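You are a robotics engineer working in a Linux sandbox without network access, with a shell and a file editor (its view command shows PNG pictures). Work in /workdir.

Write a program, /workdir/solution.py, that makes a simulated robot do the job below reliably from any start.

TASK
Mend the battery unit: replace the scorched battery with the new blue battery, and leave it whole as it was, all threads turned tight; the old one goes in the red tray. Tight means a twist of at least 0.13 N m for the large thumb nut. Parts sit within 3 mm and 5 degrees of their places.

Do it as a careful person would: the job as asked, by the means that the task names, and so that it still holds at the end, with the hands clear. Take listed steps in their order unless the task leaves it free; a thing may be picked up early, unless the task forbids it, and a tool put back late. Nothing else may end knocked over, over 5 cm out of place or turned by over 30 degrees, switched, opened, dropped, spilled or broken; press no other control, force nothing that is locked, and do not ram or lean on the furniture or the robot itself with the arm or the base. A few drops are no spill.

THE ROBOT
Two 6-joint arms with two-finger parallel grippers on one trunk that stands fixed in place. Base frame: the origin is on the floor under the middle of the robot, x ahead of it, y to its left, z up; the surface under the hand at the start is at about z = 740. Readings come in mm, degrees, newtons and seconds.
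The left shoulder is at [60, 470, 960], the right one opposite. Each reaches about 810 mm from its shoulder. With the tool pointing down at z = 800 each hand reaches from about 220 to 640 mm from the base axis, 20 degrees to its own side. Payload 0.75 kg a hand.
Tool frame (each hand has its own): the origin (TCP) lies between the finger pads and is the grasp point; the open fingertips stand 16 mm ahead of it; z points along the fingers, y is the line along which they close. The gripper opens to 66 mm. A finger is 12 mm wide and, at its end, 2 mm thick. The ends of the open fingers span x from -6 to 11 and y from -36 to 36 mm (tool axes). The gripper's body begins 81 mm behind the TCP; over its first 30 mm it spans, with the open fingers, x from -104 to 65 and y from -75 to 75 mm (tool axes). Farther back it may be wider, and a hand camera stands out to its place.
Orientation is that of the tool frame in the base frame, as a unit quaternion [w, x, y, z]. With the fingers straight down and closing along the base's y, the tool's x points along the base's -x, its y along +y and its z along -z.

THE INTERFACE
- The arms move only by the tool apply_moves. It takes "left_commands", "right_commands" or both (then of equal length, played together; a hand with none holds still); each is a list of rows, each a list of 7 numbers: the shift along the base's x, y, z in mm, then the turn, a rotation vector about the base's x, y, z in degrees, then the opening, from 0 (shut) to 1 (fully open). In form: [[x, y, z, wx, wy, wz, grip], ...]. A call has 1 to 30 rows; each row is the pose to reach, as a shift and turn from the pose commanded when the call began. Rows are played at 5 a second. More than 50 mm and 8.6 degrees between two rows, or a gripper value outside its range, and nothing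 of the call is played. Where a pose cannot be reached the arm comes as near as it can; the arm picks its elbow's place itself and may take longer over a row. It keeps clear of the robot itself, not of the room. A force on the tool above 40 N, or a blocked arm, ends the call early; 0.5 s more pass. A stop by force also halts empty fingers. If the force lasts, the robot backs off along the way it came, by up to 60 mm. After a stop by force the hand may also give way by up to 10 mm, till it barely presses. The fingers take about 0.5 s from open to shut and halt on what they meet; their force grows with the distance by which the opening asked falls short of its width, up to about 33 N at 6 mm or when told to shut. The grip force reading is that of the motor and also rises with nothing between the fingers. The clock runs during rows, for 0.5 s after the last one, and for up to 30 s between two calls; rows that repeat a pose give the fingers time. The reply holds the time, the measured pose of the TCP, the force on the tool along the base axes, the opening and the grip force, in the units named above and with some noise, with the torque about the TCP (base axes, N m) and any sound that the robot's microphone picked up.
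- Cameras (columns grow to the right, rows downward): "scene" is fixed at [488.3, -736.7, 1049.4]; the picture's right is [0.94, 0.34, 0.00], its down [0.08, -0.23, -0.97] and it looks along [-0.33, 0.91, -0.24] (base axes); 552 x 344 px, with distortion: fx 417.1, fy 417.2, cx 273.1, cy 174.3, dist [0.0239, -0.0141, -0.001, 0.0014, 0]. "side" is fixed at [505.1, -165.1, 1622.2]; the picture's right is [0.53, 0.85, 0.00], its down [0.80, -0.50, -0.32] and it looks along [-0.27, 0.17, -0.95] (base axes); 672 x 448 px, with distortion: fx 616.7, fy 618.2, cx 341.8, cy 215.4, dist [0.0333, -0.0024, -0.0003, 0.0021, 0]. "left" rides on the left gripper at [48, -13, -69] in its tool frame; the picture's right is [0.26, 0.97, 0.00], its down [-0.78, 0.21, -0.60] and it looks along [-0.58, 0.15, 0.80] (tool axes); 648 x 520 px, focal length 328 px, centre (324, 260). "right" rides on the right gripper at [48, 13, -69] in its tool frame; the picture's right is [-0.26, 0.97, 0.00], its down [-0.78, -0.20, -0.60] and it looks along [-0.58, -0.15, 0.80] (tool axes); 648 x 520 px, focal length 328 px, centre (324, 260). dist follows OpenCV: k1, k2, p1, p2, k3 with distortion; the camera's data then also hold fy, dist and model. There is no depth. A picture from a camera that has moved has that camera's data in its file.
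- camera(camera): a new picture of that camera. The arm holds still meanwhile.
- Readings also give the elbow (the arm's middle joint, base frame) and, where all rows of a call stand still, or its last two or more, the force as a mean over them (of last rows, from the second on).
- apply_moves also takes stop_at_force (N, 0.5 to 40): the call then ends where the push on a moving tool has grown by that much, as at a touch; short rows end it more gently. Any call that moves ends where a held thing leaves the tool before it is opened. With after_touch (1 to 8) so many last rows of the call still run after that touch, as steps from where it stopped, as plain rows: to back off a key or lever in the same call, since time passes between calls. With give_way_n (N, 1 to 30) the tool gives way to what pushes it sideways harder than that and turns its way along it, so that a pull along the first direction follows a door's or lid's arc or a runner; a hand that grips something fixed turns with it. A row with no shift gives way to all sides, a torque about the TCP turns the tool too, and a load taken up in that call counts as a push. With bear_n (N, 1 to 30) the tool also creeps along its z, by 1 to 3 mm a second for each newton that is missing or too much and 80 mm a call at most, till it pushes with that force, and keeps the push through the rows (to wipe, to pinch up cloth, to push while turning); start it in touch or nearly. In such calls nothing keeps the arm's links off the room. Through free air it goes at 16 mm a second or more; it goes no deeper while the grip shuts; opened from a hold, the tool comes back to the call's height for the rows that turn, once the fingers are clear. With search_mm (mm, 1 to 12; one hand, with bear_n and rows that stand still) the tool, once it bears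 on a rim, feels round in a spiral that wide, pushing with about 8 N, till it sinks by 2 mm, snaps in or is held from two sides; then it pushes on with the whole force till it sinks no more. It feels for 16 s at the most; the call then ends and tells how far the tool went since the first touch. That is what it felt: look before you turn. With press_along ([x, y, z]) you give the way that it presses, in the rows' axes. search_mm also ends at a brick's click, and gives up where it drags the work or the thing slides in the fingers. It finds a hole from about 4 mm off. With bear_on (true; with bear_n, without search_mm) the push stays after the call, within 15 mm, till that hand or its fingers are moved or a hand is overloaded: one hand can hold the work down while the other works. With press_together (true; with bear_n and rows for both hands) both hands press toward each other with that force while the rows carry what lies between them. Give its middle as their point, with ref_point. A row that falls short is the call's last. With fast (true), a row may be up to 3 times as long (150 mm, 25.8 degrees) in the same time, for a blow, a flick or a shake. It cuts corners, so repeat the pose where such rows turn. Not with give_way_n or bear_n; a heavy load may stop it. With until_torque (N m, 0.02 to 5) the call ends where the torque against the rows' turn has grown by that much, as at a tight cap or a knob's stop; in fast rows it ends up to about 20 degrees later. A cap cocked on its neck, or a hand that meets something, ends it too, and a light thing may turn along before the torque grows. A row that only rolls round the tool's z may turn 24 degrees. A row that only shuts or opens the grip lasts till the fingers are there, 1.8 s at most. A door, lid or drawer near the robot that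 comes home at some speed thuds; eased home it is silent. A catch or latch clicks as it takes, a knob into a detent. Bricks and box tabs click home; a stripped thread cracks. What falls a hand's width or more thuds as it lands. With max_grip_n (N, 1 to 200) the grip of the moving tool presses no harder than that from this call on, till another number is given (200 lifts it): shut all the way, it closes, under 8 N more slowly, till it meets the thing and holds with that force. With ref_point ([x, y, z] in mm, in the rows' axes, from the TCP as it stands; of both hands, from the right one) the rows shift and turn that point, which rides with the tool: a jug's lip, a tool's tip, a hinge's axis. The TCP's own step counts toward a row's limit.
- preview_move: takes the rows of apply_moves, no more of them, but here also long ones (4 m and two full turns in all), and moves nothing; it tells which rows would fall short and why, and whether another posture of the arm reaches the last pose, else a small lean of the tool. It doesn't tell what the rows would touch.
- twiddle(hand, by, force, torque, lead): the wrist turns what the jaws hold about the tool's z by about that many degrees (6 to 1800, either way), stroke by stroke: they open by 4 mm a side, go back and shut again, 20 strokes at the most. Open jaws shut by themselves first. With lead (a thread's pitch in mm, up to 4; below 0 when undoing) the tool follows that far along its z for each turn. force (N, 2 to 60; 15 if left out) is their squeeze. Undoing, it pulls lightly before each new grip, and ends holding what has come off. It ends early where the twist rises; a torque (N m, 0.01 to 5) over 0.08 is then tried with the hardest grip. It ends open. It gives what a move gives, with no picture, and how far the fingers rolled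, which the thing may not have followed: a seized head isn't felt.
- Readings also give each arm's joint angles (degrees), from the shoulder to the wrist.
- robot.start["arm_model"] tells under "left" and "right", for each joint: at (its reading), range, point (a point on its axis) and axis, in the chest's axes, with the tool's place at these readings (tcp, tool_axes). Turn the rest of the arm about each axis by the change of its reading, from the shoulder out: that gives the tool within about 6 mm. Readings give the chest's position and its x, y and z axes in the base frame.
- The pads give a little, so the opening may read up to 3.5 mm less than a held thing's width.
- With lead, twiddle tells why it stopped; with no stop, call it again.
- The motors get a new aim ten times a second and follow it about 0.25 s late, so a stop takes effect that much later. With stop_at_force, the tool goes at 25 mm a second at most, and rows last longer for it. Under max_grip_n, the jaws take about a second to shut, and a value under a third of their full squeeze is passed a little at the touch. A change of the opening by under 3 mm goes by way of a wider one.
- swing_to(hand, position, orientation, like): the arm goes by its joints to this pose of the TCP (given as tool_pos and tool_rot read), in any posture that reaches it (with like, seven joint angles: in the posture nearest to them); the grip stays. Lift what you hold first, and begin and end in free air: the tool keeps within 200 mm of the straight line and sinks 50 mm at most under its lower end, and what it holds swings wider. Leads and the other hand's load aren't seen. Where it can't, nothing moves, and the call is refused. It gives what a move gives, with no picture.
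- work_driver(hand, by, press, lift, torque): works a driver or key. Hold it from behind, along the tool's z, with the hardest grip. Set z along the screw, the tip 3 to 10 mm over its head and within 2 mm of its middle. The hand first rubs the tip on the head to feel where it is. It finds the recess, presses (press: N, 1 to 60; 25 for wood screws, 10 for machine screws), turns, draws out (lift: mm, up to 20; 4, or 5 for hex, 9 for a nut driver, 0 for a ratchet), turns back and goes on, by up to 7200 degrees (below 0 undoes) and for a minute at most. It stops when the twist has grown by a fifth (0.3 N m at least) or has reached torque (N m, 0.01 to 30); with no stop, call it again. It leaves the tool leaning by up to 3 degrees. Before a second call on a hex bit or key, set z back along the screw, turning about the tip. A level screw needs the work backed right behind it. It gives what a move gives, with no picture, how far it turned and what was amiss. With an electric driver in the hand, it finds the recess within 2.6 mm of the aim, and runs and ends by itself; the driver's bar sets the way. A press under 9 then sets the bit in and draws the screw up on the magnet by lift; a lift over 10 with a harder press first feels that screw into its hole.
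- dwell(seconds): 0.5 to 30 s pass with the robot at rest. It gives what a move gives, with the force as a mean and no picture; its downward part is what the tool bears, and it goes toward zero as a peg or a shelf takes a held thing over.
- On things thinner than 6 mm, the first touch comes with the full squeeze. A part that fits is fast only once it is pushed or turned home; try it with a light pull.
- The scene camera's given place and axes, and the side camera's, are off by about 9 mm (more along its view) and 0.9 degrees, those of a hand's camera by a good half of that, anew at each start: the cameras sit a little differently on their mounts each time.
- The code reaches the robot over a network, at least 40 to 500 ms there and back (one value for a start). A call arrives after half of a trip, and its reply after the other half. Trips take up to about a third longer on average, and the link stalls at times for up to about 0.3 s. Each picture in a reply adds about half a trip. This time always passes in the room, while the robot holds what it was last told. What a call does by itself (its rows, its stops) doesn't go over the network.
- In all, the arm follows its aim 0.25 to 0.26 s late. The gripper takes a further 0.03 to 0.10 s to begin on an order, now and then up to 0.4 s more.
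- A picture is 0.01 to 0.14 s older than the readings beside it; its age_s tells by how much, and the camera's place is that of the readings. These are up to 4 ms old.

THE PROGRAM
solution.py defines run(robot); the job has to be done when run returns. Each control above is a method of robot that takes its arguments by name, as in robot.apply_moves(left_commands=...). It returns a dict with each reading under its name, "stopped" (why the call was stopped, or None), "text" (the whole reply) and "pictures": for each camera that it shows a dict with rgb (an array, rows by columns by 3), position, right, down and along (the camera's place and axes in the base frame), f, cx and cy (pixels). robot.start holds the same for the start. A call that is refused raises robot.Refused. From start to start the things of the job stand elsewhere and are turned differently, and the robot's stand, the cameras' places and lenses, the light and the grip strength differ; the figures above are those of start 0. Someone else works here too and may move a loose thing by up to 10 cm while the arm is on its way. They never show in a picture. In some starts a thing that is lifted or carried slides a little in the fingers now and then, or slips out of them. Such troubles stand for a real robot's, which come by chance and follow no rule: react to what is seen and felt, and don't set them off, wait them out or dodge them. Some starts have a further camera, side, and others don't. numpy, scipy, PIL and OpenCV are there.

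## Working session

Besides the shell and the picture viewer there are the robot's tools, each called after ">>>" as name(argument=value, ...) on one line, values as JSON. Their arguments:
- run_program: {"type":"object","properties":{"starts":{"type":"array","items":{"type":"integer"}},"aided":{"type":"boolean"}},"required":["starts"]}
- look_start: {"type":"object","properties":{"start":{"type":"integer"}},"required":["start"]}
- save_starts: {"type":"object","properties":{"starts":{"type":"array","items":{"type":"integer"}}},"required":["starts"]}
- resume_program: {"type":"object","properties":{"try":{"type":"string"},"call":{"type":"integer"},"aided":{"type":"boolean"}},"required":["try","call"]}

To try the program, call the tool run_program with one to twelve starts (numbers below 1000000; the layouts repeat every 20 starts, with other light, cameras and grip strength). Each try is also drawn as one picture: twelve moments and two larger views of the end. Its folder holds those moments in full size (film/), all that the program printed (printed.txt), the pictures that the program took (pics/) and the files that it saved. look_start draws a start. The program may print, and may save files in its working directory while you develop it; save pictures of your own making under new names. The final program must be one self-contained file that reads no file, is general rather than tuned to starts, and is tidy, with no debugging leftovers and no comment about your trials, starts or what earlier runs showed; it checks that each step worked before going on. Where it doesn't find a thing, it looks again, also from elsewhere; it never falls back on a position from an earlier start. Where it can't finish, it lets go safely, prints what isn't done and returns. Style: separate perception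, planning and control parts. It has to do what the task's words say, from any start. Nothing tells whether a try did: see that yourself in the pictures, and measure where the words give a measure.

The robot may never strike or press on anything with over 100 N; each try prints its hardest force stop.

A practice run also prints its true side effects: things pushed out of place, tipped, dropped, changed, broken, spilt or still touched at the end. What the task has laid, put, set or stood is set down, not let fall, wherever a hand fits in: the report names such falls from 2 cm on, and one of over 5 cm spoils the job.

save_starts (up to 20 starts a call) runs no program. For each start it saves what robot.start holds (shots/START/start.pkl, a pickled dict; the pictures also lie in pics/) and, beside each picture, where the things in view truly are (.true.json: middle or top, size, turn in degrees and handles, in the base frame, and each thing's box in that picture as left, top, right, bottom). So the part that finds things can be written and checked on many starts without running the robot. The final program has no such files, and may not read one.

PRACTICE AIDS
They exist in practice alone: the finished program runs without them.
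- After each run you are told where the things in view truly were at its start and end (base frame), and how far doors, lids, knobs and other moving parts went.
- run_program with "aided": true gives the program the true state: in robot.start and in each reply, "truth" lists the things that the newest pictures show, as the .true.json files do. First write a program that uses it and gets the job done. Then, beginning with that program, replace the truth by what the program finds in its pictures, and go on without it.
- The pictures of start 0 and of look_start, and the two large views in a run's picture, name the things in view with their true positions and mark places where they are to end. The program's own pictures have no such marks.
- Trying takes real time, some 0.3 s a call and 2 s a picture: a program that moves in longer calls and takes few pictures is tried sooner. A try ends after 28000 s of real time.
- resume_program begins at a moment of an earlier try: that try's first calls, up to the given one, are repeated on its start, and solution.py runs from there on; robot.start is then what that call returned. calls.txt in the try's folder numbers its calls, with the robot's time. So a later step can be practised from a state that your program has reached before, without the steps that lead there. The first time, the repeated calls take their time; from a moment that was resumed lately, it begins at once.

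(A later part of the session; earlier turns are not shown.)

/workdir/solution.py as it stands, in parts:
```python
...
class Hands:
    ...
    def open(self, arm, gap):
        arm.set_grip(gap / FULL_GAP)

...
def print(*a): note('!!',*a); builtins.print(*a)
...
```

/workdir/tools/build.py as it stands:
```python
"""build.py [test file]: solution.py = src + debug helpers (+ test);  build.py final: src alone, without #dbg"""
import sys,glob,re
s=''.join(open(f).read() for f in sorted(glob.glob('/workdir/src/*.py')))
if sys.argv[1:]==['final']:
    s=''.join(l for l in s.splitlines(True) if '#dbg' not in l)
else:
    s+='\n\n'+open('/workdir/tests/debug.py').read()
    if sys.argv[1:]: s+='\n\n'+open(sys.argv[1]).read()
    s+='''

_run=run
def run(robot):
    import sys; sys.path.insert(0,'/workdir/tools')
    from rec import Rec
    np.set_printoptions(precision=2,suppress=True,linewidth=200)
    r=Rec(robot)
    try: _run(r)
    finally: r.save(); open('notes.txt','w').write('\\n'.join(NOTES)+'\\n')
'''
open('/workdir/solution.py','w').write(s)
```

```bash
cd /workdir && cat src/h_plan.py src/a_geometry.py
```

```text
# ======================================================================================
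# Planning: which hand takes a part how, and where it sets it down
# ======================================================================================

Grip = namedtuple("Grip", "width opening poses")    # poses: of the tool, in the part's frame
Goals = namedtuple("Goals", "poses costs exact")    # poses that a part may end in; exact ones need a square grasp
Move = namedtuple("Move", "cost arm grasp goal")


def turned(p, yaws):
    return np.array([p @ level_pose(0, 0, 0, yaw) for yaw in yaws])


class Planner:
    """Costs are in mm of detour that would be worth making to avoid something."""

    RELAY, STRETCHED, BLOCKED = 250.0, 500.0, 2000.0
    CLEARANCE = 9.0
    MOST_ROLL = 163.0
    TIPPING = 30.0    # a part on its side that is set down so slanted falls upright

    def __init__(self, scene, bench, arms):
        self.scene, self.bench, self.arms = scene, bench, arms
        self.misses = []    # tool poses at which a grasp has failed

    def grip(self, part):
        """A battery is taken near one end, where the finger passes the stud.  The nut is taken a little
        farther in than the TCP, which lies near the pads' edge."""
        if part is self.scene.nut:
            yaws = range(0, 360, 180 if part.lying == ON_SIDE else 45)
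            height = 13 if part.lying == UPRIGHT else 12
            return Grip(22.4, 44.0, [hand_pose((0, 0, height), yaw) @ pose((-1.6, 0, 0)) for yaw in yaws])
        if part is self.scene.bar:
            width = 2 * part.half[0] - 0.6
            return Grip(width, width + 14.6, [hand_pose((0, 0, 12.5), yaw) @ pose((-3, 0, 0)) for yaw in (-90, 90)])
        width = 2 * part.half[1] - 0.7
        height, opening = (TIP_Z, width + 9.7) if part.mounted else (13.0, width + 12.7)
        return Grip(width, opening, [hand_pose((0, 0, height), yaw) @ pose((-19, 0, 0)) for yaw in (0, 180)])

    def _leaning_grasps(self, part):
        """The grasps, with the hand leaning to either side about the fingers' pads."""
        pad = pose((np.mean(TIP_X), 0, TIP_Z - 4))
        return [(grasp @ nudged(pad, (0, 0, 0, 0, lean, 0)) @ inverse(pad), abs(lean))
                for grasp in self.grip(part).poses for lean in (-32, -16, 16, 32)]

    def _fingertips(self, part, back=0.0):
        return np.array([finger_corner(side, self.grip(part).opening, back, near, True)
                         for near in (0, 1) for side in (-1, 1)])

    def _cost(self, arm, part, tools):
        """How ill each of these tool poses suits the arm when it works on the part."""
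        def placed(points):
            return np.einsum("nij,pj->npi", tools[:, :3, :3], points) + tools[:, None, :3, 3]

        def strikes(points, margin, depth):
            return (BENCH + self.scene.tops(points, margin, skip=part) > points[..., 2] + depth).any(1)

        spare, roll = arm.spare_reach(tools), np.abs(arm.roll_at(tools))
        tilt = np.degrees(np.arccos(np.clip(-tools[:, 2, 2], -1, 1)))
        corners = placed(HAND_CORNERS)
        on_platform = ((corners[..., 0] < PLATFORM_FRONT + 15) & (corners[..., 2] < PLATFORM_TOP + 12)).any(1)
        knuckles = placed(np.concatenate([knuckle_corners(side, self.grip(part).opening) for side in (-1, 1)]))
        blocked = strikes(placed(self._fingertips(part)), 2.0, 5.0) | strikes(knuckles, 5.0, -2.0) | (spare < 2)
        cost = (2 * np.maximum(50 - spare, 0) + self.STRETCHED * (spare < 20) + self.BLOCKED * blocked
                + 0.5 * np.maximum(roll - 120, 0) + 2 * tilt + 60 * strikes(placed(self._fingertips(part, 16)), 0.0, 0.0)
                + (self.bench.cluttered(corners) * np.maximum(BENCH + 140 - corners[..., 2], 0)).sum(1) / 2)
        if tilt.max() > 10:
            cost += self.BLOCKED / 2 * strikes(np.concatenate([corners, knuckles], 1), 30.0, -12.0)
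        for miss in self.misses:
            near = np.linalg.norm(tools[:, :3, 3] - miss[:3, 3], axis=1) < 12
            cost += self.BLOCKED / 2 * (near & (np.abs(tools - miss)[:, :3, :3].max((1, 2)) < 0.4))
        return np.where((spare < -15) | (roll > self.MOST_ROLL) | (tilt > 38) | on_platform, np.inf, cost)

    def seat(self, part):
        poses = turned(self.scene.seat(part), range(0, 360, 90 if part is self.scene.nut else 180))
        return Goals(poses, np.zeros(len(poses)), True)

    def tray(self):
        """In the middle of the tray, and lengthwise if the arm can."""
        yaws = np.arange(0, 360, 15)
        middle = self.scene.tray.pose @ pose((0, 0, TRAY_WALL - TRAY_HALF[2] + self.scene.old.half[2]))
        return Goals(turned(middle, yaws), 0.5 * np.abs(wrap(yaws, 180)), False)

    def _footprints(self, part, poses):
        """Points under the part, and under the fingers that open beside it, for each pose."""
        body = plan_grid((0, 0), part.half, part.half[:2].min() - 0.01, 0.0).reshape(-1, 3)
        ends = part.half * [(x, y, 0) for x in (-1, 1) for y in (-1, 1)]
        points = np.concatenate([body, ends] + [carry(grasp, self._fingertips(part)) for grasp in self.grip(part).poses[:4]])
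        return np.einsum("nij,pj->npi", poses[:, :3, :3], points) + poses[:, None, :3, 3]

    def room(self, part, poses):
        return self.bench.room(self._footprints(part, poses), skip=part).min(1)

    @staticmethod
    def _slanted(part, rotation):
        """The step from lying flat on the bench to standing on one edge with this slant."""
        return pose((0, 0, np.abs(rotation[2]) @ part.half - part.half[2]), rotation)

    def parking(self, part, onward):
        """Free places on the bench from which some hand can take the part on to its goals."""
        scene = self.scene
        places = plan_grid(scene.case.pose[:2, 3], (220, 340), 10.0, BENCH + part.half[2]).reshape(-1, 3)
        places = places[self.bench.room(places, skip=part) > part.half[:2].min() + 8]
        yaws = yaw_of(part.pose) + np.arange(0, 360, 90 if part is scene.nut else 30)
        poses = np.tile(turned(np.eye(4), yaws), (len(places), 1, 1))
        poses[:, :3, 3] = np.repeat(places, len(yaws), 0)
        room = self.room(part, poses)
        poses, room = poses[room > 8], room[room > 8]
        costs = 0.4 * np.linalg.norm(poses[:, :2, 3] - scene.case.pose[:2, 3], axis=1) + 4 * np.maximum(26 - room, 0)
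        costs += 6 * np.maximum(90 - self.bench.headroom(poses[:, :3, 3]), 0)
        if part in (scene.nut, scene.bar):    # leave free what both hands reach
            tools = np.tile(hand_pose((0, 0, 0)), (*self._footprints(part, poses).shape[:2], 1, 1))
            tools[..., :3, 3] = self._footprints(part, poses)
            costs += 500 * np.all([arm.spare_reach(tools) > 20 for arm in self.arms], 0).mean(1)
        if part is scene.nut:    # it rolls if it is let fall
            costs += 1.5 * np.maximum(self.bench.front + 90 - poses[:, 0, 3], 0)
        costs += np.min([self._cost(arm, part, poses @ grasp)
                         + (self._cost(arm, part, onward.poses @ grasp) + onward.costs).min()
                         for arm in self.arms for grasp in self.grip(part).poses[::len(self.grip(part).poses) // 2]], 0)
        level = poses
        if part.lying == ON_SIDE:
            poses = level @ self._slanted(part, turn(-self.TIPPING * part.hinge))
        if part.holder and tilt_of(part.in_hand) > 12:    # at worst it is set down as it hangs
            hanging = hand_pose((0, 0, 0)) @ part.in_hand
            hanging = turn((0, 0, -yaw_of(hanging))) @ hanging[:3, :3]
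            poses = np.concatenate([poses, level @ self._slanted(part, hanging)])
            costs = np.r_[costs, costs + self.STRETCHED]
        return Goals(poses[np.isfinite(costs)], costs[np.isfinite(costs)], False)

    def _grasps(self, part, square):
        """The ways to take the part, with their costs, the best first."""
        def rated(grasps):
            return [(self._cost(arm, part, (part.pose @ grasp)[None])[0] + lean, arm, grasp)
                    for arm in self.arms for grasp, lean in grasps]

        if part.holder:
            return [(0.0, part.holder, inverse(part.in_hand))]
        ways = rated([(grasp, 0) for grasp in self.grip(part).poses])
        if not square and not part.mounted and (part.perched or part.lying != UPRIGHT
                                                or min(cost for cost, _, _ in ways) > self.RELAY / 2):
            ways += rated(self._leaning_grasps(part))
        return sorted(ways, key=lambda way: way[0])

    def hemmed_in(self, part):
        """Whether the fingers find no room beside the part."""
        return not part.mounted and self.BLOCKED <= self._grasps(part, False)[0][0] < np.inf

    def choose(self, part, goals):
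        """The best way to bring the part to one of the goals; its cost is infinite if there is none."""
        best = Move(np.inf, None, None, None)
        for first, arm, grasp in self._grasps(part, goals.exact)[:24]:
            if len(goals.poses) and first + goals.costs.min() < best.cost:
                tools = goals.poses @ grasp
                rolling = np.abs(arm.roll_at(tools) - arm.roll_at(part.pose @ grasp))
                costs = first + goals.costs + self._cost(arm, part, tools) + 0.15 * rolling
                if costs.min() < best.cost:
                    best = Move(costs.min(), arm, grasp, goals.poses[costs.argmin()])
        return best

    def next_move(self, part, goals):
        """The first move toward the goals, and whether it only hands the part on by way of the bench."""
        if goals.exact and (part.perched or part.lying != UPRIGHT):
            return self.choose(part, self.parking(part, goals)), True
        direct = self.choose(part, goals)
        if direct.cost > self.RELAY:
            relay = self.choose(part, self.parking(part, goals))
            if relay.cost + self.RELAY < direct.cost:
                return relay, True
        return direct, False

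    def drag(self, part):
        """The arm that slides a part toward more room with its shut fingertips, where it presses, and the shift."""
        shifts = 40 * ring_outline(np.zeros(3), 1.0, "dark").points
        body = carry(part.pose, plan_grid((0, 0), 0.8 * part.half, 4.0, 0.0)).reshape(-1, 3)
        foot = part.pose[2, 3] - part.half[2] - BENCH
        hindered = sum((self.scene.tops(body + share * shifts[:, None], 0.0, skip=part) > foot + 5).sum(1)
                       for share in (0.25, 0.5, 1.0))
        shift = shifts[np.argmin(hindered - self.bench.room(body + shifts[:, None], skip=part).mean(1))]
        top = part.pose[:3, 3] + (0, 0, part.half[2] + TIP_Z)
        return (*self._best_tool(part, lambda yaw: hand_pose(top, yaw) @ pose((-np.mean(TIP_X), 0, 0))), shift)

    def _best_tool(self, part, tool_at):
        """The arm, and the turn of the hand, that suit best."""
        tools = np.array([tool_at(yaw) for yaw in range(0, 360, 45)])
        costs = np.array([self._cost(arm, part, tools) + 0.2 * np.abs(arm.roll_at(tools)) - 0.1 * arm.spare_reach(tools)
                          for arm in self.arms])
        a, k = np.unravel_index(costs.argmin(), costs.shape)
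        return self.arms[a], tools[k]

    def close_view(self, part, place):
        """The arm and the tool's pose from which the camera sees a place closely and aslant."""
        height = max(self.scene.tops(place, 75.0, skip=part) + 32, self.scene.tops(place, 5.0, skip=part) + 62)
        return self._best_tool(part, lambda yaw: hand_pose((*place[:2], BENCH + height), yaw) @ pose((20, 0, 0)))

    def lookouts(self, arm, place):
        """Poses from which the camera sees the bench all round a place."""
        return [arm.within_reach(hand_pose((place[0] + ahead, place[1], BENCH + 160))) for ahead in (-25, 45, -95)]

    def meeting(self, giver, taker, part):
        """For passing a part that is upside down: the giver's tool pose, level and toward the other arm,
        and the grasp on the part's true top that keeps the taker's fingers farthest from the giver's."""
        side = np.sign(giver.kinematics.shoulder[1])
        place = (self.scene.case.pose[0, 3] - 30, 0.0, BENCH + 170)
        tool = pose(place, turn((-90 * side, 0, 0))) @ hand_pose((0, 0, 0))
        lying, part.lying = part.lying, UPRIGHT
        grasps, part.lying = self.grip(part).poses, lying
        tips = np.array([(np.mean(TIP_X), y, TIP_Z) for y in (-part.half[1], part.half[1])])

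        def worth(grasp):
            between = part.in_hand @ part.body @ grasp
            apart = np.linalg.norm(carry(between, tips)[:, None] - tips, axis=2).min()
            return min(apart, 12.0) - 0.05 * abs(taker.posture(tool @ between)[5])

        return tool, max(grasps, key=worth)

    def route(self, part, goal):
        """Tool poses that carry the held part to above the goal, no higher than need be.  The part is
        turned at the start, as far as the wrist allows there."""
        start, radius = part.pose, length(part.half[:2])
        places = np.linspace(start[:2, 3], goal[:2, 3], int(length(goal[:2, 3] - start[:2, 3]) / 22) + 2)
        tops = np.maximum(self.scene.tops(places, radius + 22, skip=part), 2 * TRAY_HALF[2])
        tops = np.where(self.bench.cluttered(places) > 0.2, np.maximum(tops, STUD_TOP), tops)
        if abs(wrap(yaw_of(goal) - yaw_of(start))) > 30:
            tops[0] = max(tops[0], STUD_TOP)
        heights = BENCH + tops + self.CLEARANCE + max(np.abs(p[2, :3]) @ part.half for p in (start, goal))
        grasp = inverse(part.in_hand)
        poses = np.array([pose((*place, z), goal[:3, :3]) for place, z in zip(places, heights)])
        rolls = part.holder.roll_at(poses @ grasp)
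        rolls = rolls[-1] + wrap(rolls - rolls[-1])
        excesses = rolls - np.clip(rolls, -self.MOST_ROLL, self.MOST_ROLL)
        poses = [raised(start, heights[0] - start[2, 3])] + [moved(p, np.r_[np.zeros(5), -excess])
                                                             for p, excess in zip(poses, excesses)]
        return [p @ grasp for p in poses]

    def viewpoints(self, arm, wide):
        """High places on the arm's own side; from each the camera sees a strip across the bench."""
        side = np.sign(arm.kinematics.shoulder[1])
        places = ((260, 340), (380, 340), (500, 300)) if wide else ((230, 140), (330, 140), (430, 140))
        return [arm.within_reach(hand_pose((x, side * y, BENCH + 350)), 30) for x, y in places]

    def resting_place(self, arm):
        return hand_pose((300.0, 330.0 * np.sign(arm.kinematics.shoulder[1]), BENCH + 260))
"""Mend the battery unit: take off the thumb nut and the clamp bar, swap the scorched battery
for the new one, then put the bar back and turn the nut tight.

Lengths are in mm and angles in degrees; a pose is a 4 x 4 matrix.  The arms are soft and their
readings are some degrees off, so every grasp and every fit is aimed with the hand's own camera.
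"""
from collections import Counter, namedtuple
from functools import cached_property

import cv2
import numpy as np
from scipy.spatial import ConvexHull
from scipy.spatial.transform import Rotation


# ======================================================================================
# Geometry
# ======================================================================================

def turn(vector):
    """Rotation matrix of a rotation vector."""
    return cv2.Rodrigues(np.radians(np.array(vector, float)))[0]


def turn_vector(matrix):
    return Rotation.from_matrix(matrix[:3, :3]).as_rotvec(degrees=True)


def pose(position=(0, 0, 0), rotation=np.eye(3)):
    result = np.eye(4)
    result[:3, :3], result[:3, 3] = rotation, position
    return result


def level_pose(x, y, z, yaw=0.0):
    return pose((x, y, z), turn((0, 0, yaw)))


def hand_pose(position, yaw=0.0):
    """The tool pointing straight down; at yaw 0 it closes along y with its camera toward -x."""
    return pose(position, turn((0, 0, yaw)) @ np.diag([-1.0, 1.0, -1.0]))


def inverse(p):
    return np.linalg.inv(p)


def carry(p, points):
    """Points of the frame p, in the frame that p is given in."""
    return np.asarray(points, float) @ p[:3, :3].T + p[:3, 3]


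def nudged(p, step):
    """The pose after a shift and a turn (six numbers) along its own axes."""
    return p @ pose(step[:3], turn(step[3:]))


def offset(start, end):
    """The step that takes start to end by nudged()."""
    between = inverse(start) @ end
    return np.r_[between[:3, 3], turn_vector(between)]


def moved(p, step):
    """The pose after a shift and a turn about its origin along the outer axes."""
    return pose(p[:3, 3] + step[:3], turn(step[3:]) @ p[:3, :3])


def motion(start, end):
    """The step that takes start to end by moved()."""
    return np.r_[end[:3, 3] - start[:3, 3], turn_vector(end[:3, :3] @ start[:3, :3].T)]


def raised(p, height):
    return pose((0, 0, height)) @ p


def yaw_of(p):
    return np.degrees(np.arctan2(p[1, 0], p[0, 0]))


def tilt_of(p):
    """Angle between the frame's z and the vertical line."""
    return np.degrees(np.arccos(min(1.0, abs(p[2, 2]))))


def unit(vectors):
    vectors = np.asarray(vectors, float)
    return vectors / np.maximum(np.linalg.norm(vectors, axis=-1, keepdims=True), 1e-9)


def length(vector):
    return float(np.linalg.norm(vector))


def wrap(angle, period=360.0):
    return (angle + period / 2) % period - period / 2


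def ramp(values, start, end):
    """0 at start and before it, 1 at end and beyond it."""
    return np.clip((values - start) / (end - start), 0, 1)


def plan_grid(centre, half, step, z):
    """Level points around the centre: rows along x, columns along y."""
    xs, ys = (centre[k] + np.arange(-(half[k] // step), half[k] // step + 1) * step for k in (0, 1))
    return np.stack([*np.meshgrid(xs, ys, indexing="ij"), np.full((len(xs), len(ys)), z)], -1)


def outside(p, points, half, rounding=0.0):
    """Seen from above, how far the points lie outside a rounded rectangle in the frame p."""
    local = np.abs((points[..., :2] - p[:2, 3]) @ turn((0, 0, yaw_of(p)))[:2, :2]) - half[:2] + rounding
    x, y = local[..., 0], local[..., 1]
    return np.hypot(np.maximum(x, 0), np.maximum(y, 0)) + np.minimum(np.maximum(x, y), 0) - rounding
```

```bash
cd /workdir && cat src/c_view.py src/d_fit.py; cat tools/drop.sh tests/drop.py tools/res.sh tests/res.py tools/sh.sh
```

```text
# ======================================================================================
# Perception: pictures and outlines
# ======================================================================================

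# Colour mixes in which a surface stands out from what lies around it.
TONES = {
    "yellow": (0.5, 0.5, -1.0),
    "blue": (-0.7, -0.3, 1.0),
    "brown": (0.1, 1.9, -2.0),
    "red": (1.0, -0.5, -0.5),
    "dark": (-0.33, -0.34, -0.33),
    "light": (0.5, 0.5, 0.0),
    "metal": (0.0, 0.0, 0.0),    # mirrors what is around it: any step in colour counts
}
HUES = {"yellow": (49, 9), "blue": (215, 20), "brown": (29, 12), "red": (0, 11)}    # middle, half width


class View:
    """One picture, white-balanced on the bench, with its lens."""

    def __init__(self, picture):
        rgb = np.ascontiguousarray(picture["rgb"], dtype=np.float32)
        self.rgb = rgb / self._white(rgb)
        self.height, self.width = rgb.shape[:2]
        self.focal = np.array([picture["f"], picture.get("fy", picture["f"])], float)
        self.centre = np.array([picture["cx"], picture["cy"]], float) - 0.5
        self.distortion = np.array(picture.get("dist", np.zeros(5)), float)
        axes = np.array([picture["right"], picture["down"], picture["along"]], float).T
        self.stated_pose = pose(picture["position"], Rotation.from_matrix(axes).as_matrix())

    @staticmethod
    def _white(rgb):
        pixels = rgb[::4, ::4].reshape(-1, 3)
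        top, low = pixels.max(1), pixels.min(1)
        pale = pixels[(low > 0.6 * top) & (top > 50)]
        if len(pale) < 200:
            return np.full(3, 200.0, np.float32)
        brightness = pale.sum(1)
        return pale[brightness >= np.percentile(brightness, 50)].mean(0)

    @cached_property
    def smooth(self):
        return cv2.GaussianBlur(self.rgb, (0, 0), 1.5)

    @cached_property
    def colours(self):
        """For each name, how far each pixel is of that kind (0 to 1)."""
        hue, saturation, value = cv2.split(cv2.cvtColor(cv2.GaussianBlur(self.rgb, (0, 0), 0.8), cv2.COLOR_RGB2HSV))
        vivid = ramp(saturation, 0.22, 0.38) * ramp(value, 0.14, 0.24)
        maps = {name: vivid * ramp(np.abs(wrap(hue - middle)), half + 5, half) for name, (middle, half) in HUES.items()}
        level = cv2.GaussianBlur(np.log(value + 0.15), (0, 0), 0.8)
        edge = ramp(np.hypot(*np.gradient(level)), 0.015, 0.04)
        pale = ramp(value, 0.25, 0.4) * ramp(saturation, 0.32, 0.2)
        return dict(maps, vivid=vivid, dark=ramp(value, 0.8, 0.6) * (1 - vivid), edge=edge,
                    bare=pale * (1 - edge), labelled=np.maximum(pale, 0.8 * maps["blue"]))

    @cached_property
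    def grain(self):
        """For each pixel, the way across the edges there: at twice its angle, which makes both sides of an
        edge alike, and then toward the brighter side.  Both fade where the picture is plain."""
        def blur(image, width):
            return cv2.GaussianBlur(image, (0, 0), width)

        level = np.log(self.rgb.mean(2) + 0.15)
        down, across = np.gradient(blur(level, 0.8) - blur(level, 4.0))
        xx, xy, yy = blur(across * across, 1.0), blur(across * down, 1.0), blur(down * down, 1.0)
        energy = 0.4 * (xx + yy) + 0.6 * blur(xx + yy, 3.0) + max(2 * np.median(xx + yy), 1e-5)
        return np.dstack([(xx - yy) / energy, 2 * xy / energy, across / energy ** 0.5, down / energy ** 0.5])

    def project(self, points):
        """Pixels of points given in the camera's frame."""
        flat = points[..., :2] / np.maximum(points[..., 2:], 1.0)
        if self.distortion.any():
            k1, k2, p1, p2, k3 = self.distortion
            x, y = np.clip(flat[..., 0], -2, 2), np.clip(flat[..., 1], -2, 2)
            r2 = x * x + y * y
            radial = 1 + r2 * (k1 + r2 * (k2 + r2 * k3))
            flat = np.stack([x * radial + 2 * p1 * x * y + p2 * (r2 + 2 * x * x),
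                             y * radial + 2 * p2 * x * y + p1 * (r2 + 2 * y * y)], -1)
        return flat * self.focal + self.centre

    def rays(self, pixels):
        """Directions in the camera's frame of the given pixels."""
        flat = (np.asarray(pixels, float).reshape(-1, 2) - self.centre) / self.focal
        if self.distortion.any():
            flat = cv2.undistortPoints(flat[:, None], np.eye(3), self.distortion)[:, 0]
        return np.c_[flat, np.ones(len(flat))]

    def contains(self, pixels, margin=0.0):
        return ((pixels[..., 0] >= margin) & (pixels[..., 0] <= self.width - 1 - margin)
                & (pixels[..., 1] >= margin) & (pixels[..., 1] <= self.height - 1 - margin))

    def sample(self, pixels, image=None):
        """Colours at a rows x columns x 2 array of pixels."""
        return cv2.remap(self.rgb if image is None else image, pixels.astype(np.float32), None,
                         cv2.INTER_LINEAR, borderMode=cv2.BORDER_REPLICATE)


class Outline:
    """Points on the edges of a body: each with the edge's direction, the way out of the
    surface, the tone of that surface and how far the edge is trusted."""

    def __init__(self, points=(), along=(), out=(), tone=(0, 0, 0), trust=1.0):
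        self.points = np.array(points, float).reshape(-1, 3)
        shape = self.points.shape
        self.along = np.broadcast_to(np.reshape(along, (-1, 3)), shape)
        self.out = np.broadcast_to(np.reshape(out, (-1, 3)), shape)
        self.tone = np.broadcast_to(TONES[tone] if isinstance(tone, str) else tone, shape)
        self.trust = np.broadcast_to(trust, shape[:1])

    def __len__(self):
        return len(self.points)

    def __getitem__(self, chosen):
        return Outline(self.points[chosen], self.along[chosen], self.out[chosen],
                       self.tone[chosen], self.trust[chosen])

    def placed(self, p, trust=1.0):
        return Outline(carry(p, self.points), self.along @ p[:3, :3].T, self.out @ p[:3, :3].T,
                       self.tone, self.trust * trust)

    @staticmethod
    def joined(parts):
        parts = list(parts) + [Outline()]
        return Outline(*(np.concatenate([getattr(part, name) for part in parts])
                         for name in ("points", "along", "out", "tone", "trust")))


def line_outline(start, end, out, tone, trust=1.0, spacing=2.0):
    start, end = np.array(start, float), np.array(end, float)
    count = max(2, int(length(end - start) / spacing))
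    share = (np.arange(count) + 0.5) / count
    return Outline(start + share[:, None] * (end - start), unit(end - start), out, tone, trust)


def ring_outline(centre, radius, tone, trust=1.0, count=16):
    """A level circle whose inside has the tone."""
    angles = np.arange(count) * 2 * np.pi / count
    out = np.c_[np.cos(angles), np.sin(angles), np.zeros(count)]
    return Outline(centre + radius * out, np.cross((0, 0, 1), out), out, tone, trust)


def cylinder_outline(eye, radius, low, high, tone):
    """The edges of a cylinder around the z axis, as seen from the eye."""
    parts = []
    for z, facing in ((high, eye[2] > high), (low, eye[2] < low)):
        ring = ring_outline(np.array([0, 0, z]), radius, tone, count=int(4 * radius))
        parts.append(ring if facing else ring[ring.out @ eye > radius + 0.2 * abs(eye[2] - z)])
    if length(eye[:2]) > 0.6 * length(eye):
        for side in (-1, 1):
            out = turn((0, 0, side * np.degrees(np.arccos(radius / length(eye[:2]))))) @ unit(eye * (1, 1, 0))
            parts.append(line_outline(radius * out + (0, 0, low), radius * out + (0, 0, high), out, tone, spacing=1.2))
    return Outline.joined(parts)


def rectangle_outline(centre, half, tone, trust=1.0, corner=1.0):
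    """A level rectangle whose inside has the tone."""
    parts = []
    for axis in (0, 1):
        run = np.eye(3)[1 - axis] * (half[1 - axis] - corner)
        for sign in (-1, 1):
            out = np.eye(3)[axis] * sign
            middle = centre + out * half[axis]
            parts.append(line_outline(middle - run, middle + run, out, tone, trust))
    return Outline.joined(parts)


def box_outline(eye, half, rounding, tone, trust=1.0, foot_trust=1.0):
    """The contour of a box with rounded edges around the origin, as seen from the eye."""
    core = np.array(half, float) - rounding
    parts = []
    for axis in range(3):
        a, b = (axis + 1) % 3, (axis + 2) % 3
        run = np.eye(3)[axis] * max(core[axis] - 0.7, 0.5)
        for sign_a, sign_b in ((-1, -1), (-1, 1), (1, -1), (1, 1)):
            if (eye[a] * sign_a > half[a]) == (eye[b] * sign_b > half[b]):
                continue
            middle = np.zeros(3)
            middle[a], middle[b] = sign_a * core[a], sign_b * core[b]
            out = unit(np.cross(run, eye - middle))
            out *= np.sign(out @ middle)
            weight = trust * (foot_trust if middle[2] < 0 else 1.0)
            if weight > 0:
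                edge = middle + rounding * out
                parts.append(line_outline(edge - run, edge + run, out, tone, weight))
    return Outline.joined(parts)


def image_normals(view, outline):
    """Pixels of an outline given in the camera's frame, and its outward normals there."""
    pixels = view.project(outline.points)
    run = unit(view.project(outline.points + 0.2 * outline.along) - pixels)
    normals = np.c_[run[:, 1], -run[:, 0]]
    outward = view.project(outline.points + 0.2 * outline.out) - pixels
    return pixels, normals * np.sign((normals * outward).sum(1))[:, None]


def fall_in_tone(change, tones):
    """How much of each tone there is in a change of colour."""
    return np.where(tones.any(-1), (change * tones).sum(-1), 0.7 * np.linalg.norm(change, axis=-1))


def find_edges(view, pixels, normals, tones, reach):
    """Search across each edge for the step in tone.  Returns how many pixels farther out it
    lies and how clear it is (0 to 1)."""
    steps = np.arange(-reach - 2, reach + 2.01, 0.5)
    across = pixels[:, None] + normals[:, None] * steps[:, None]
    sideways = np.c_[-normals[:, 1], normals[:, 0]][:, None]
    colours = sum(view.sample(across + shift * sideways) for shift in (-1.0, 0.0, 1.0)) / 3
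    smooth = cv2.GaussianBlur(colours, (7, 1), 1.2)
    fall = fall_in_tone(smooth[:, :-6] - smooth[:, 6:], tones[:, None])
    brightness = np.maximum(colours[:, :-6].max(2), colours[:, 6:].max(2))
    steps = steps[3:-3]
    contrast = fall / (brightness + 0.3)
    best = np.argmax(contrast * np.exp(-0.5 * (steps / (0.9 * reach + 0.5)) ** 2), 1)
    rows = np.arange(len(best))
    for _ in range(3):
        best = np.clip(best, 1, len(steps) - 2)
        best += np.argmax(fall[rows[:, None], best[:, None] + (-1, 0, 1)], 1) - 1
    inside = (best > 0) & (best < len(steps) - 1)
    best = np.clip(best, 1, len(steps) - 2)
    before, peak, after = (fall[rows, best + k] for k in (-1, 0, 1))
    fine = np.clip(0.5 * (after - before) / np.maximum(2 * peak - before - after, 1e-6), -1, 1)
    clarity = np.clip((contrast[rows, best] - 0.035) / 0.12, 0, 1) * inside
    return steps[best] + 0.5 * fine, clarity


class Solid:
    """A convex body, given by its faces; it hides what lies behind it."""

    def __init__(self, normals, distances):
        self.normals, self.distances = unit(normals), np.array(distances, float)

    @staticmethod
    def box(half):
        return Solid(np.r_[np.eye(3), -np.eye(3)], np.r_[half, half])

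    @staticmethod
    def disc(radius, low, high):
        rim = ring_outline(np.zeros(3), 1.0, "dark", count=12).out
        return Solid(np.r_[rim, [(0, 0, 1), (0, 0, -1)]], [radius] * 12 + [high, -low])

    @staticmethod
    def hull(points):
        faces = ConvexHull(points).equations
        return Solid(faces[:, :3], -faces[:, 3])

    def placed(self, p):
        normals = self.normals @ p[:3, :3].T
        return Solid(normals, self.distances + normals @ p[:3, 3])

    def hides(self, eye, points, margin=0.8):
        room = self.distances + margin - self.normals @ eye
        rate = (points - eye) @ self.normals.T
        crossing = room / np.where(np.abs(rate) < 1e-9, 1e-9, rate)
        enters = np.where(rate < 0, crossing, 0.0).max(1)
        leaves = np.where(rate >= 0, crossing, 1.0).min(1)
        return np.maximum(enters, 0.0) < np.minimum(leaves, 1.0)


def in_sight(outline, eye, solids):
    seen = np.ones(len(outline), bool)
    for solid in solids:
        seen &= ~solid.hides(eye, outline.points)
    return outline[seen]


# What align() finds.  step: how the pivot has to be nudged; spread: the covariance of that step;
# support: the share of the visible outline that lies on edges; points: how many of its points do;
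# surprise: by how many standard deviations the step exceeds what was expected.
Fit = namedtuple("Fit", "step spread support points surprise")


def align(view, camera, outline_from, pivot, doubt, reaches, start=np.zeros(6)):
    """Move a model until its outline lies on the picture's edges.

    outline_from(shift) gives the visible outline of the model when moved by shift.  The model moves
    and turns about the pivot; doubt is the covariance of that step.  Edges are sought ever more
    closely, by the reaches in pixels."""
    prior = np.linalg.inv(doubt)
    step, to_camera = start, inverse(camera)
    for reach in reaches:
        frame = nudged(pivot, step)
        outline = outline_from(frame @ inverse(pivot)).placed(to_camera)
        outline = outline[(outline.points[:, 2] > 20) & view.contains(view.project(outline.points), 4)]
        if len(outline) < 5:
            return Fit(np.zeros(6), doubt, 0.0, 0, 0.0)
        pixels, normals = image_normals(view, outline)
        distance, clarity = find_edges(view, pixels, normals, outline.tone, reach)
        targets = pixels + distance[:, None] * normals
        local = carry(inverse(to_camera @ frame), outline.points)

        def misses(trial):
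            seen = view.project(carry(to_camera @ nudged(pivot, trial), local))
            return ((seen - targets) * normals).sum(1)

        miss = misses(step)
        slope = np.stack([(misses(step + 0.01 * e) - miss) / 0.01 for e in np.eye(6)], 1)
        for scale in np.geomspace(reach, max(0.6, reach / 4), 5):
            weight = 0.5 * clarity * outline.trust / (1 + (miss / scale) ** 2) ** 2
            information = slope.T @ (slope * weight[:, None]) + prior
            step = step - np.linalg.solve(information, slope.T @ (weight * miss) + prior @ step)
            miss = misses(step)
    on_edge = (np.abs(miss) < 1.2) & (clarity > 0.3)
    return Fit(step, np.linalg.inv(information), float(outline.trust @ on_edge / outline.trust.sum()),
               int(on_edge.sum()), float(np.sqrt(step @ prior @ step)))


def likely_steps(view, camera, outline, pivot, span, count=3):
    """Try an outline all over a span (across, up and round) of the pivot; returns the steps that
    lay it best on the picture's edges."""
    to_camera = inverse(camera)
    seen = outline.placed(to_camera)
    outline = outline[(seen.points[:, 2] > 20) & view.contains(view.project(seen.points), -30)]
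    outline = outline[::len(outline) // 150 + 1]
    if len(outline) < 10:
        return []
    seen, local = outline.placed(to_camera), carry(inverse(pivot), outline.points)
    normals = image_normals(view, seen)[1]
    size = 4.5 * np.median(seen.points[:, 2]) / view.focal[0]
    across, up, round_ = (np.arange(-count, count + 1) * size * stride for count, stride
                          in zip(np.minimum(span // (size * np.array([1, 2.5, 1.4])), (15, 2, 5)), (1, 2.5, 1.4)))
    slides = np.stack(np.meshgrid(across, across, [0.0]), -1).reshape(-1, 3)
    trials = np.array([(0, 0, z, 0, 0, yaw) for z in up for yaw in round_])
    scores = np.zeros((len(trials), len(slides)))
    for k, trial in enumerate(trials):
        pixels = view.project(carry(to_camera @ pivot, carry(nudged(np.eye(4), trial), local) + slides[:, None]))
        inner, outer = (view.sample(pixels + side * normals, view.smooth) for side in (-3.5, 3.5))
        contrast = fall_in_tone(inner - outer, outline.tone) / (np.maximum(inner, outer).max(2) + 0.3)
        scores[k] = (np.clip(contrast / 0.2, -0.5, 1) * view.contains(pixels)) @ outline.trust
    steps = []
    for _ in range(count):
        k, s = np.unravel_index(scores.argmax(), scores.shape)
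        steps.append(trials[k] + np.r_[slides[s], 0, 0, 0])
        scores[:, np.linalg.norm(slides - slides[s], axis=1) < 3 * size] = -np.inf
    return steps


def merit(fit):
    return fit.points * fit.support - fit.surprise ** 2


def best_fit(view, camera, outline_from, pivot, doubt):
    """align() from where the model is expected and, unless that fits well, from other likely starts."""
    fits = [align(view, camera, outline_from, pivot, doubt, (10, 6, 4, 3, 2))]
    if fits[0].support < 0.85:
        deviation = np.sqrt(np.diag(doubt))
        span = 3 * np.array([deviation[:2].max() + 1, deviation[2], deviation[5]])
        fits += [align(view, camera, outline_from, pivot, doubt, (6, 4, 3, 2), step)
                 for step in likely_steps(view, camera, outline_from(np.eye(4)), pivot, span)]
    return max(fits, key=merit)


def best_overlay(view, outline, middle, reach):
    """Slide an outline, given in the camera's frame around a middle point, over the picture's grain.
    Returns the best score within the reach, and the direction in which the middle lies then."""
    scale, centre = view.focal[0] / max(middle[2], 20.0), view.project(middle)
    if len(outline) < 10:
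        return 0.0, middle
    pixels, normals = image_normals(view, outline)
    x, y = normals.T
    wanted = np.where(outline.tone.any(1)[:, None], np.c_[0 * normals, normals], np.c_[x * x - y * y, 2 * x * y, 0 * normals])
    cells = np.rint(pixels - centre).astype(int)
    size, reach = np.abs(cells).max(), int(reach * scale)
    kernel = np.zeros((2 * size + 1, 2 * size + 1, 4), np.float32)
    np.add.at(kernel, (cells[:, 1] + size, cells[:, 0] + size), wanted * outline.trust[:, None])
    around = np.stack(np.meshgrid(*2 * [np.arange(-size - reach, size + reach + 1)]), -1) + np.rint(centre)
    patch = view.sample(around, view.grain) * view.contains(around)[..., None]
    _, score, _, place = cv2.minMaxLoc(cv2.matchTemplate(patch, kernel, cv2.TM_CCORR))
    return score, view.rays(np.rint(centre) + place - reach)[0]
#!/bin/bash
# drop.sh RUN CALL PART SEED MODES
sed "s/@RUN/$1/;s/@CALL/$2/;s/@PART/$3/g;s/@SEED/$4/g;s/@MODES/$5/" /workdir/tests/drop_t.py > /workdir/tests/drop.py
cd /workdir; python3 tools/build.py tests/drop.py
def run(robot):
    job=restore(robot,'/workdir/runs/028_start11/snap_88.pkl'); h=job.hands; sc=job.scene; part=getattr(sc,'nut'); rng=np.random.default_rng(100)
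    key={'nut':'nut','old':'scorch','new':'blue batt','bar':'clamp'}['nut']
    def true():
        T=[t for t in robot.log[-1][2].get('truth') or [] if key in t['name'] and 'centre' in t and length(np.array(t['centre'])-sc.good.pose[:3,3])>9]
        return (T[0]['centre'],T[0].get('tilt',0)) if T else None
    ident=Scene.identify
    def identify(self,sight,p,e):
        r=ident(self,sight,p,e); note('VERDICT',p.name,r,p.lying,p.perched,p.pose[:3,3].round(),round(tilt_of(p.pose)),'truth',true(),'call',len(robot.log)-1); return r
    Scene.identify=identify
    if 100<0 or 100>99:
        def latest():
            for n,k,r in reversed(robot.log):
                T=[t for t in r.get('truth') or [] if key in t['name'] and 'centre' in t] if n=='camera' else []
                if T: return T[0]
        def aided(self,sight,p,e):
            t=latest(); tilt=t.get('tilt',0); p.lying=0 if tilt<45 else 180 if tilt>135 else 90; a=max(abs(tilt-p.lying),1)
            M=[self._match(sight,p,level_pose(*t['centre'],y),(2,2,1,a,a,12)) for l,y in p.ways if l==p.lying]; M=[m for m in M if m]
            note('AIDED',t['centre'],tilt,len(M),'call',len(robot.log)-1)
            return self._take(sight,p,max(M,key=lambda m:m.merit).pose if M else level_pose(*t['centre']))
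        Scene.identify=aided
        Scene.hints=lambda self,sights,p,fallen:[(sights[-1],level_pose(*latest()['centre']))]
        insp=Hands.inspect
        def inspect(self,p,e):
            arm,tool=self.planner.close_view(p,e[:3,3]); arm.grip=1.0
            for a in (120,240):
                t=pose(e[:3,3])@level_pose(0,0,0,a)@inverse(pose(e[:3,3]))@tool
                if abs(arm.roll_at(t))<165 and t[0,3]>240: self.approach(arm,t); self.scene.track(self.picture(arm),self.scene.case)
            return insp(self,p,e)
        Hands.inspect=inspect
    for mode in ['u-28,3','b50','u22,-36','b56','u0,25','u-20,66','b60','u35,20']:
        def get(): job.fetch(part,job.planner.seat(part))
        if not job.attempt('get',get): break
        arm=part.holder; c=sc.case.pose[:3,3]; side=np.sign(arm.kinematics.shoulder[1])
        try:
            if mode[0]=='i':
                part.lying=UPSIDE_DOWN; h.turn_over(arm); arm=part.holder; h.park(arm,job.planner.seat(part))
            elif mode[0]=='b':
                m=job.planner.choose(part,job.planner.parking(part,job.planner.seat(part))); p=m.goal[:3,3].copy(); p[0]=max(p[0],h.bench.front+100)
                if length(p[:2]-sc.tray.pose[:2,3])<130: p[:2]=c[0]-30,c[1]+170
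                h.carry_to(arm,pose(p,part.pose[:3,:3])); h.move(arm,raised(arm.tool,25))
                tilt=float(mode[1:]); ax=np.cross((0,0,1),unit((arm.tool[:3,3]-arm.kinematics.shoulder)*(1,1,0))); h.move(arm,raised(arm.tool,max(tilt-50,0))); h.move(arm,moved(arm.tool,np.r_[0,0,0,-tilt*ax]),stride=8)
            else:
                dx,dy=eval(mode[1:]); p=carry(sc.case.pose,(dx,dy,0)); h.carry_to(arm,pose(p,part.pose[:3,:3]))
                h.move(arm,raised(arm.tool,max(BENCH+59+part.half[2]-part.pose[2,3],0)))
            h.open(arm,66); h.rig.call('dwell',seconds=1); part.lose(); note('DROPPED',mode,part.pose[:3,3])
            h.move(arm,hand_pose(arm.tool[:3,3]+(0,0,50),yaw_of(arm.tool)+180))
        except job.troubles as t: print(t)
        if not job.attempt('find',job.find_again): break
    else: job.attempt('get',lambda:job.fetch(part,job.planner.seat(part)))
#!/bin/bash
# res.sh RUN CALL STEPS: take the job up from a snapshot
cat > /workdir/tests/res.py <<X
def run(robot):
    job=restore(robot,'/workdir/runs/$1/snap_$2.pkl')
    job.MOST_STEPS=$3; job.work(); job.finish() if $3>8 else 0
X
cd /workdir; python3 tools/build.py tests/res.py
def run(robot):
    job=restore(robot,'/workdir/runs/028_start8/snap_229.pkl')
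    for name,step in [('again',lambda:(job.free_hands(),job.find_again()))]+job.steps[6:6+1]:
        if not job.attempt(name,step): break
#!/bin/bash
# sh.sh run [pattern]: short notes
grep -v "^    fit\|^look\|candidate\|^grip\|^mount\|nut z" /workdir/runs/$1/notes.txt | cut -c1-170 | awk '{ if ($1=="rise"||$1=="twist") {printf "%s;", $0; n=1} else {if(n)print ""; n=0; print} }' | sed 's/;rise/;/g; s/;twist/;/g'
```

```bash
cd /workdir && python3 tools/build.py final && cp solution.py /tmp/final_view.py && python3 tools/build.py && awk 'length>120{print FILENAME": "FNR": "length}' /tmp/final_view.py; python3 - <<'E'
import ast,re,collections
s=open('/tmp/final_view.py').read()
t=ast.parse(s)
names=collections.Counter(re.findall(r'[A-Za-z_][A-Za-z_0-9]*',s))
defs=set()
for n in ast.walk(t):
    if isinstance(n,(ast.FunctionDef,ast.ClassDef)): defs.add(n.name)
    if isinstance(n,ast.Name) and isinstance(n.ctx,ast.Store): defs.add(n.id)
    if isinstance(n,ast.Attribute) and isinstance(n.ctx,ast.Store): defs.add(n.attr)
    if isinstance(n,ast.arg): defs.add(n.arg)
print([d for d in defs if names[d]<2])
print(len(s.splitlines()))
E
python3 -m pyflakes /tmp/final_view.py 2>&1 | head
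```

```text
/tmp/final_view.py: 520: 126
/tmp/final_view.py: 608: 122
/tmp/final_view.py: 767: 126
/tmp/final_view.py: 960: 126
/tmp/final_view.py: 1069: 121
/tmp/final_view.py: 1274: 121
/tmp/final_view.py: 1297: 125
/tmp/final_view.py: 2324: 123
['__len__', 'CASE_SCREW', 'limits', 'stated_pose', '__getitem__']
2433
python3.13: No module named pyflakes
```

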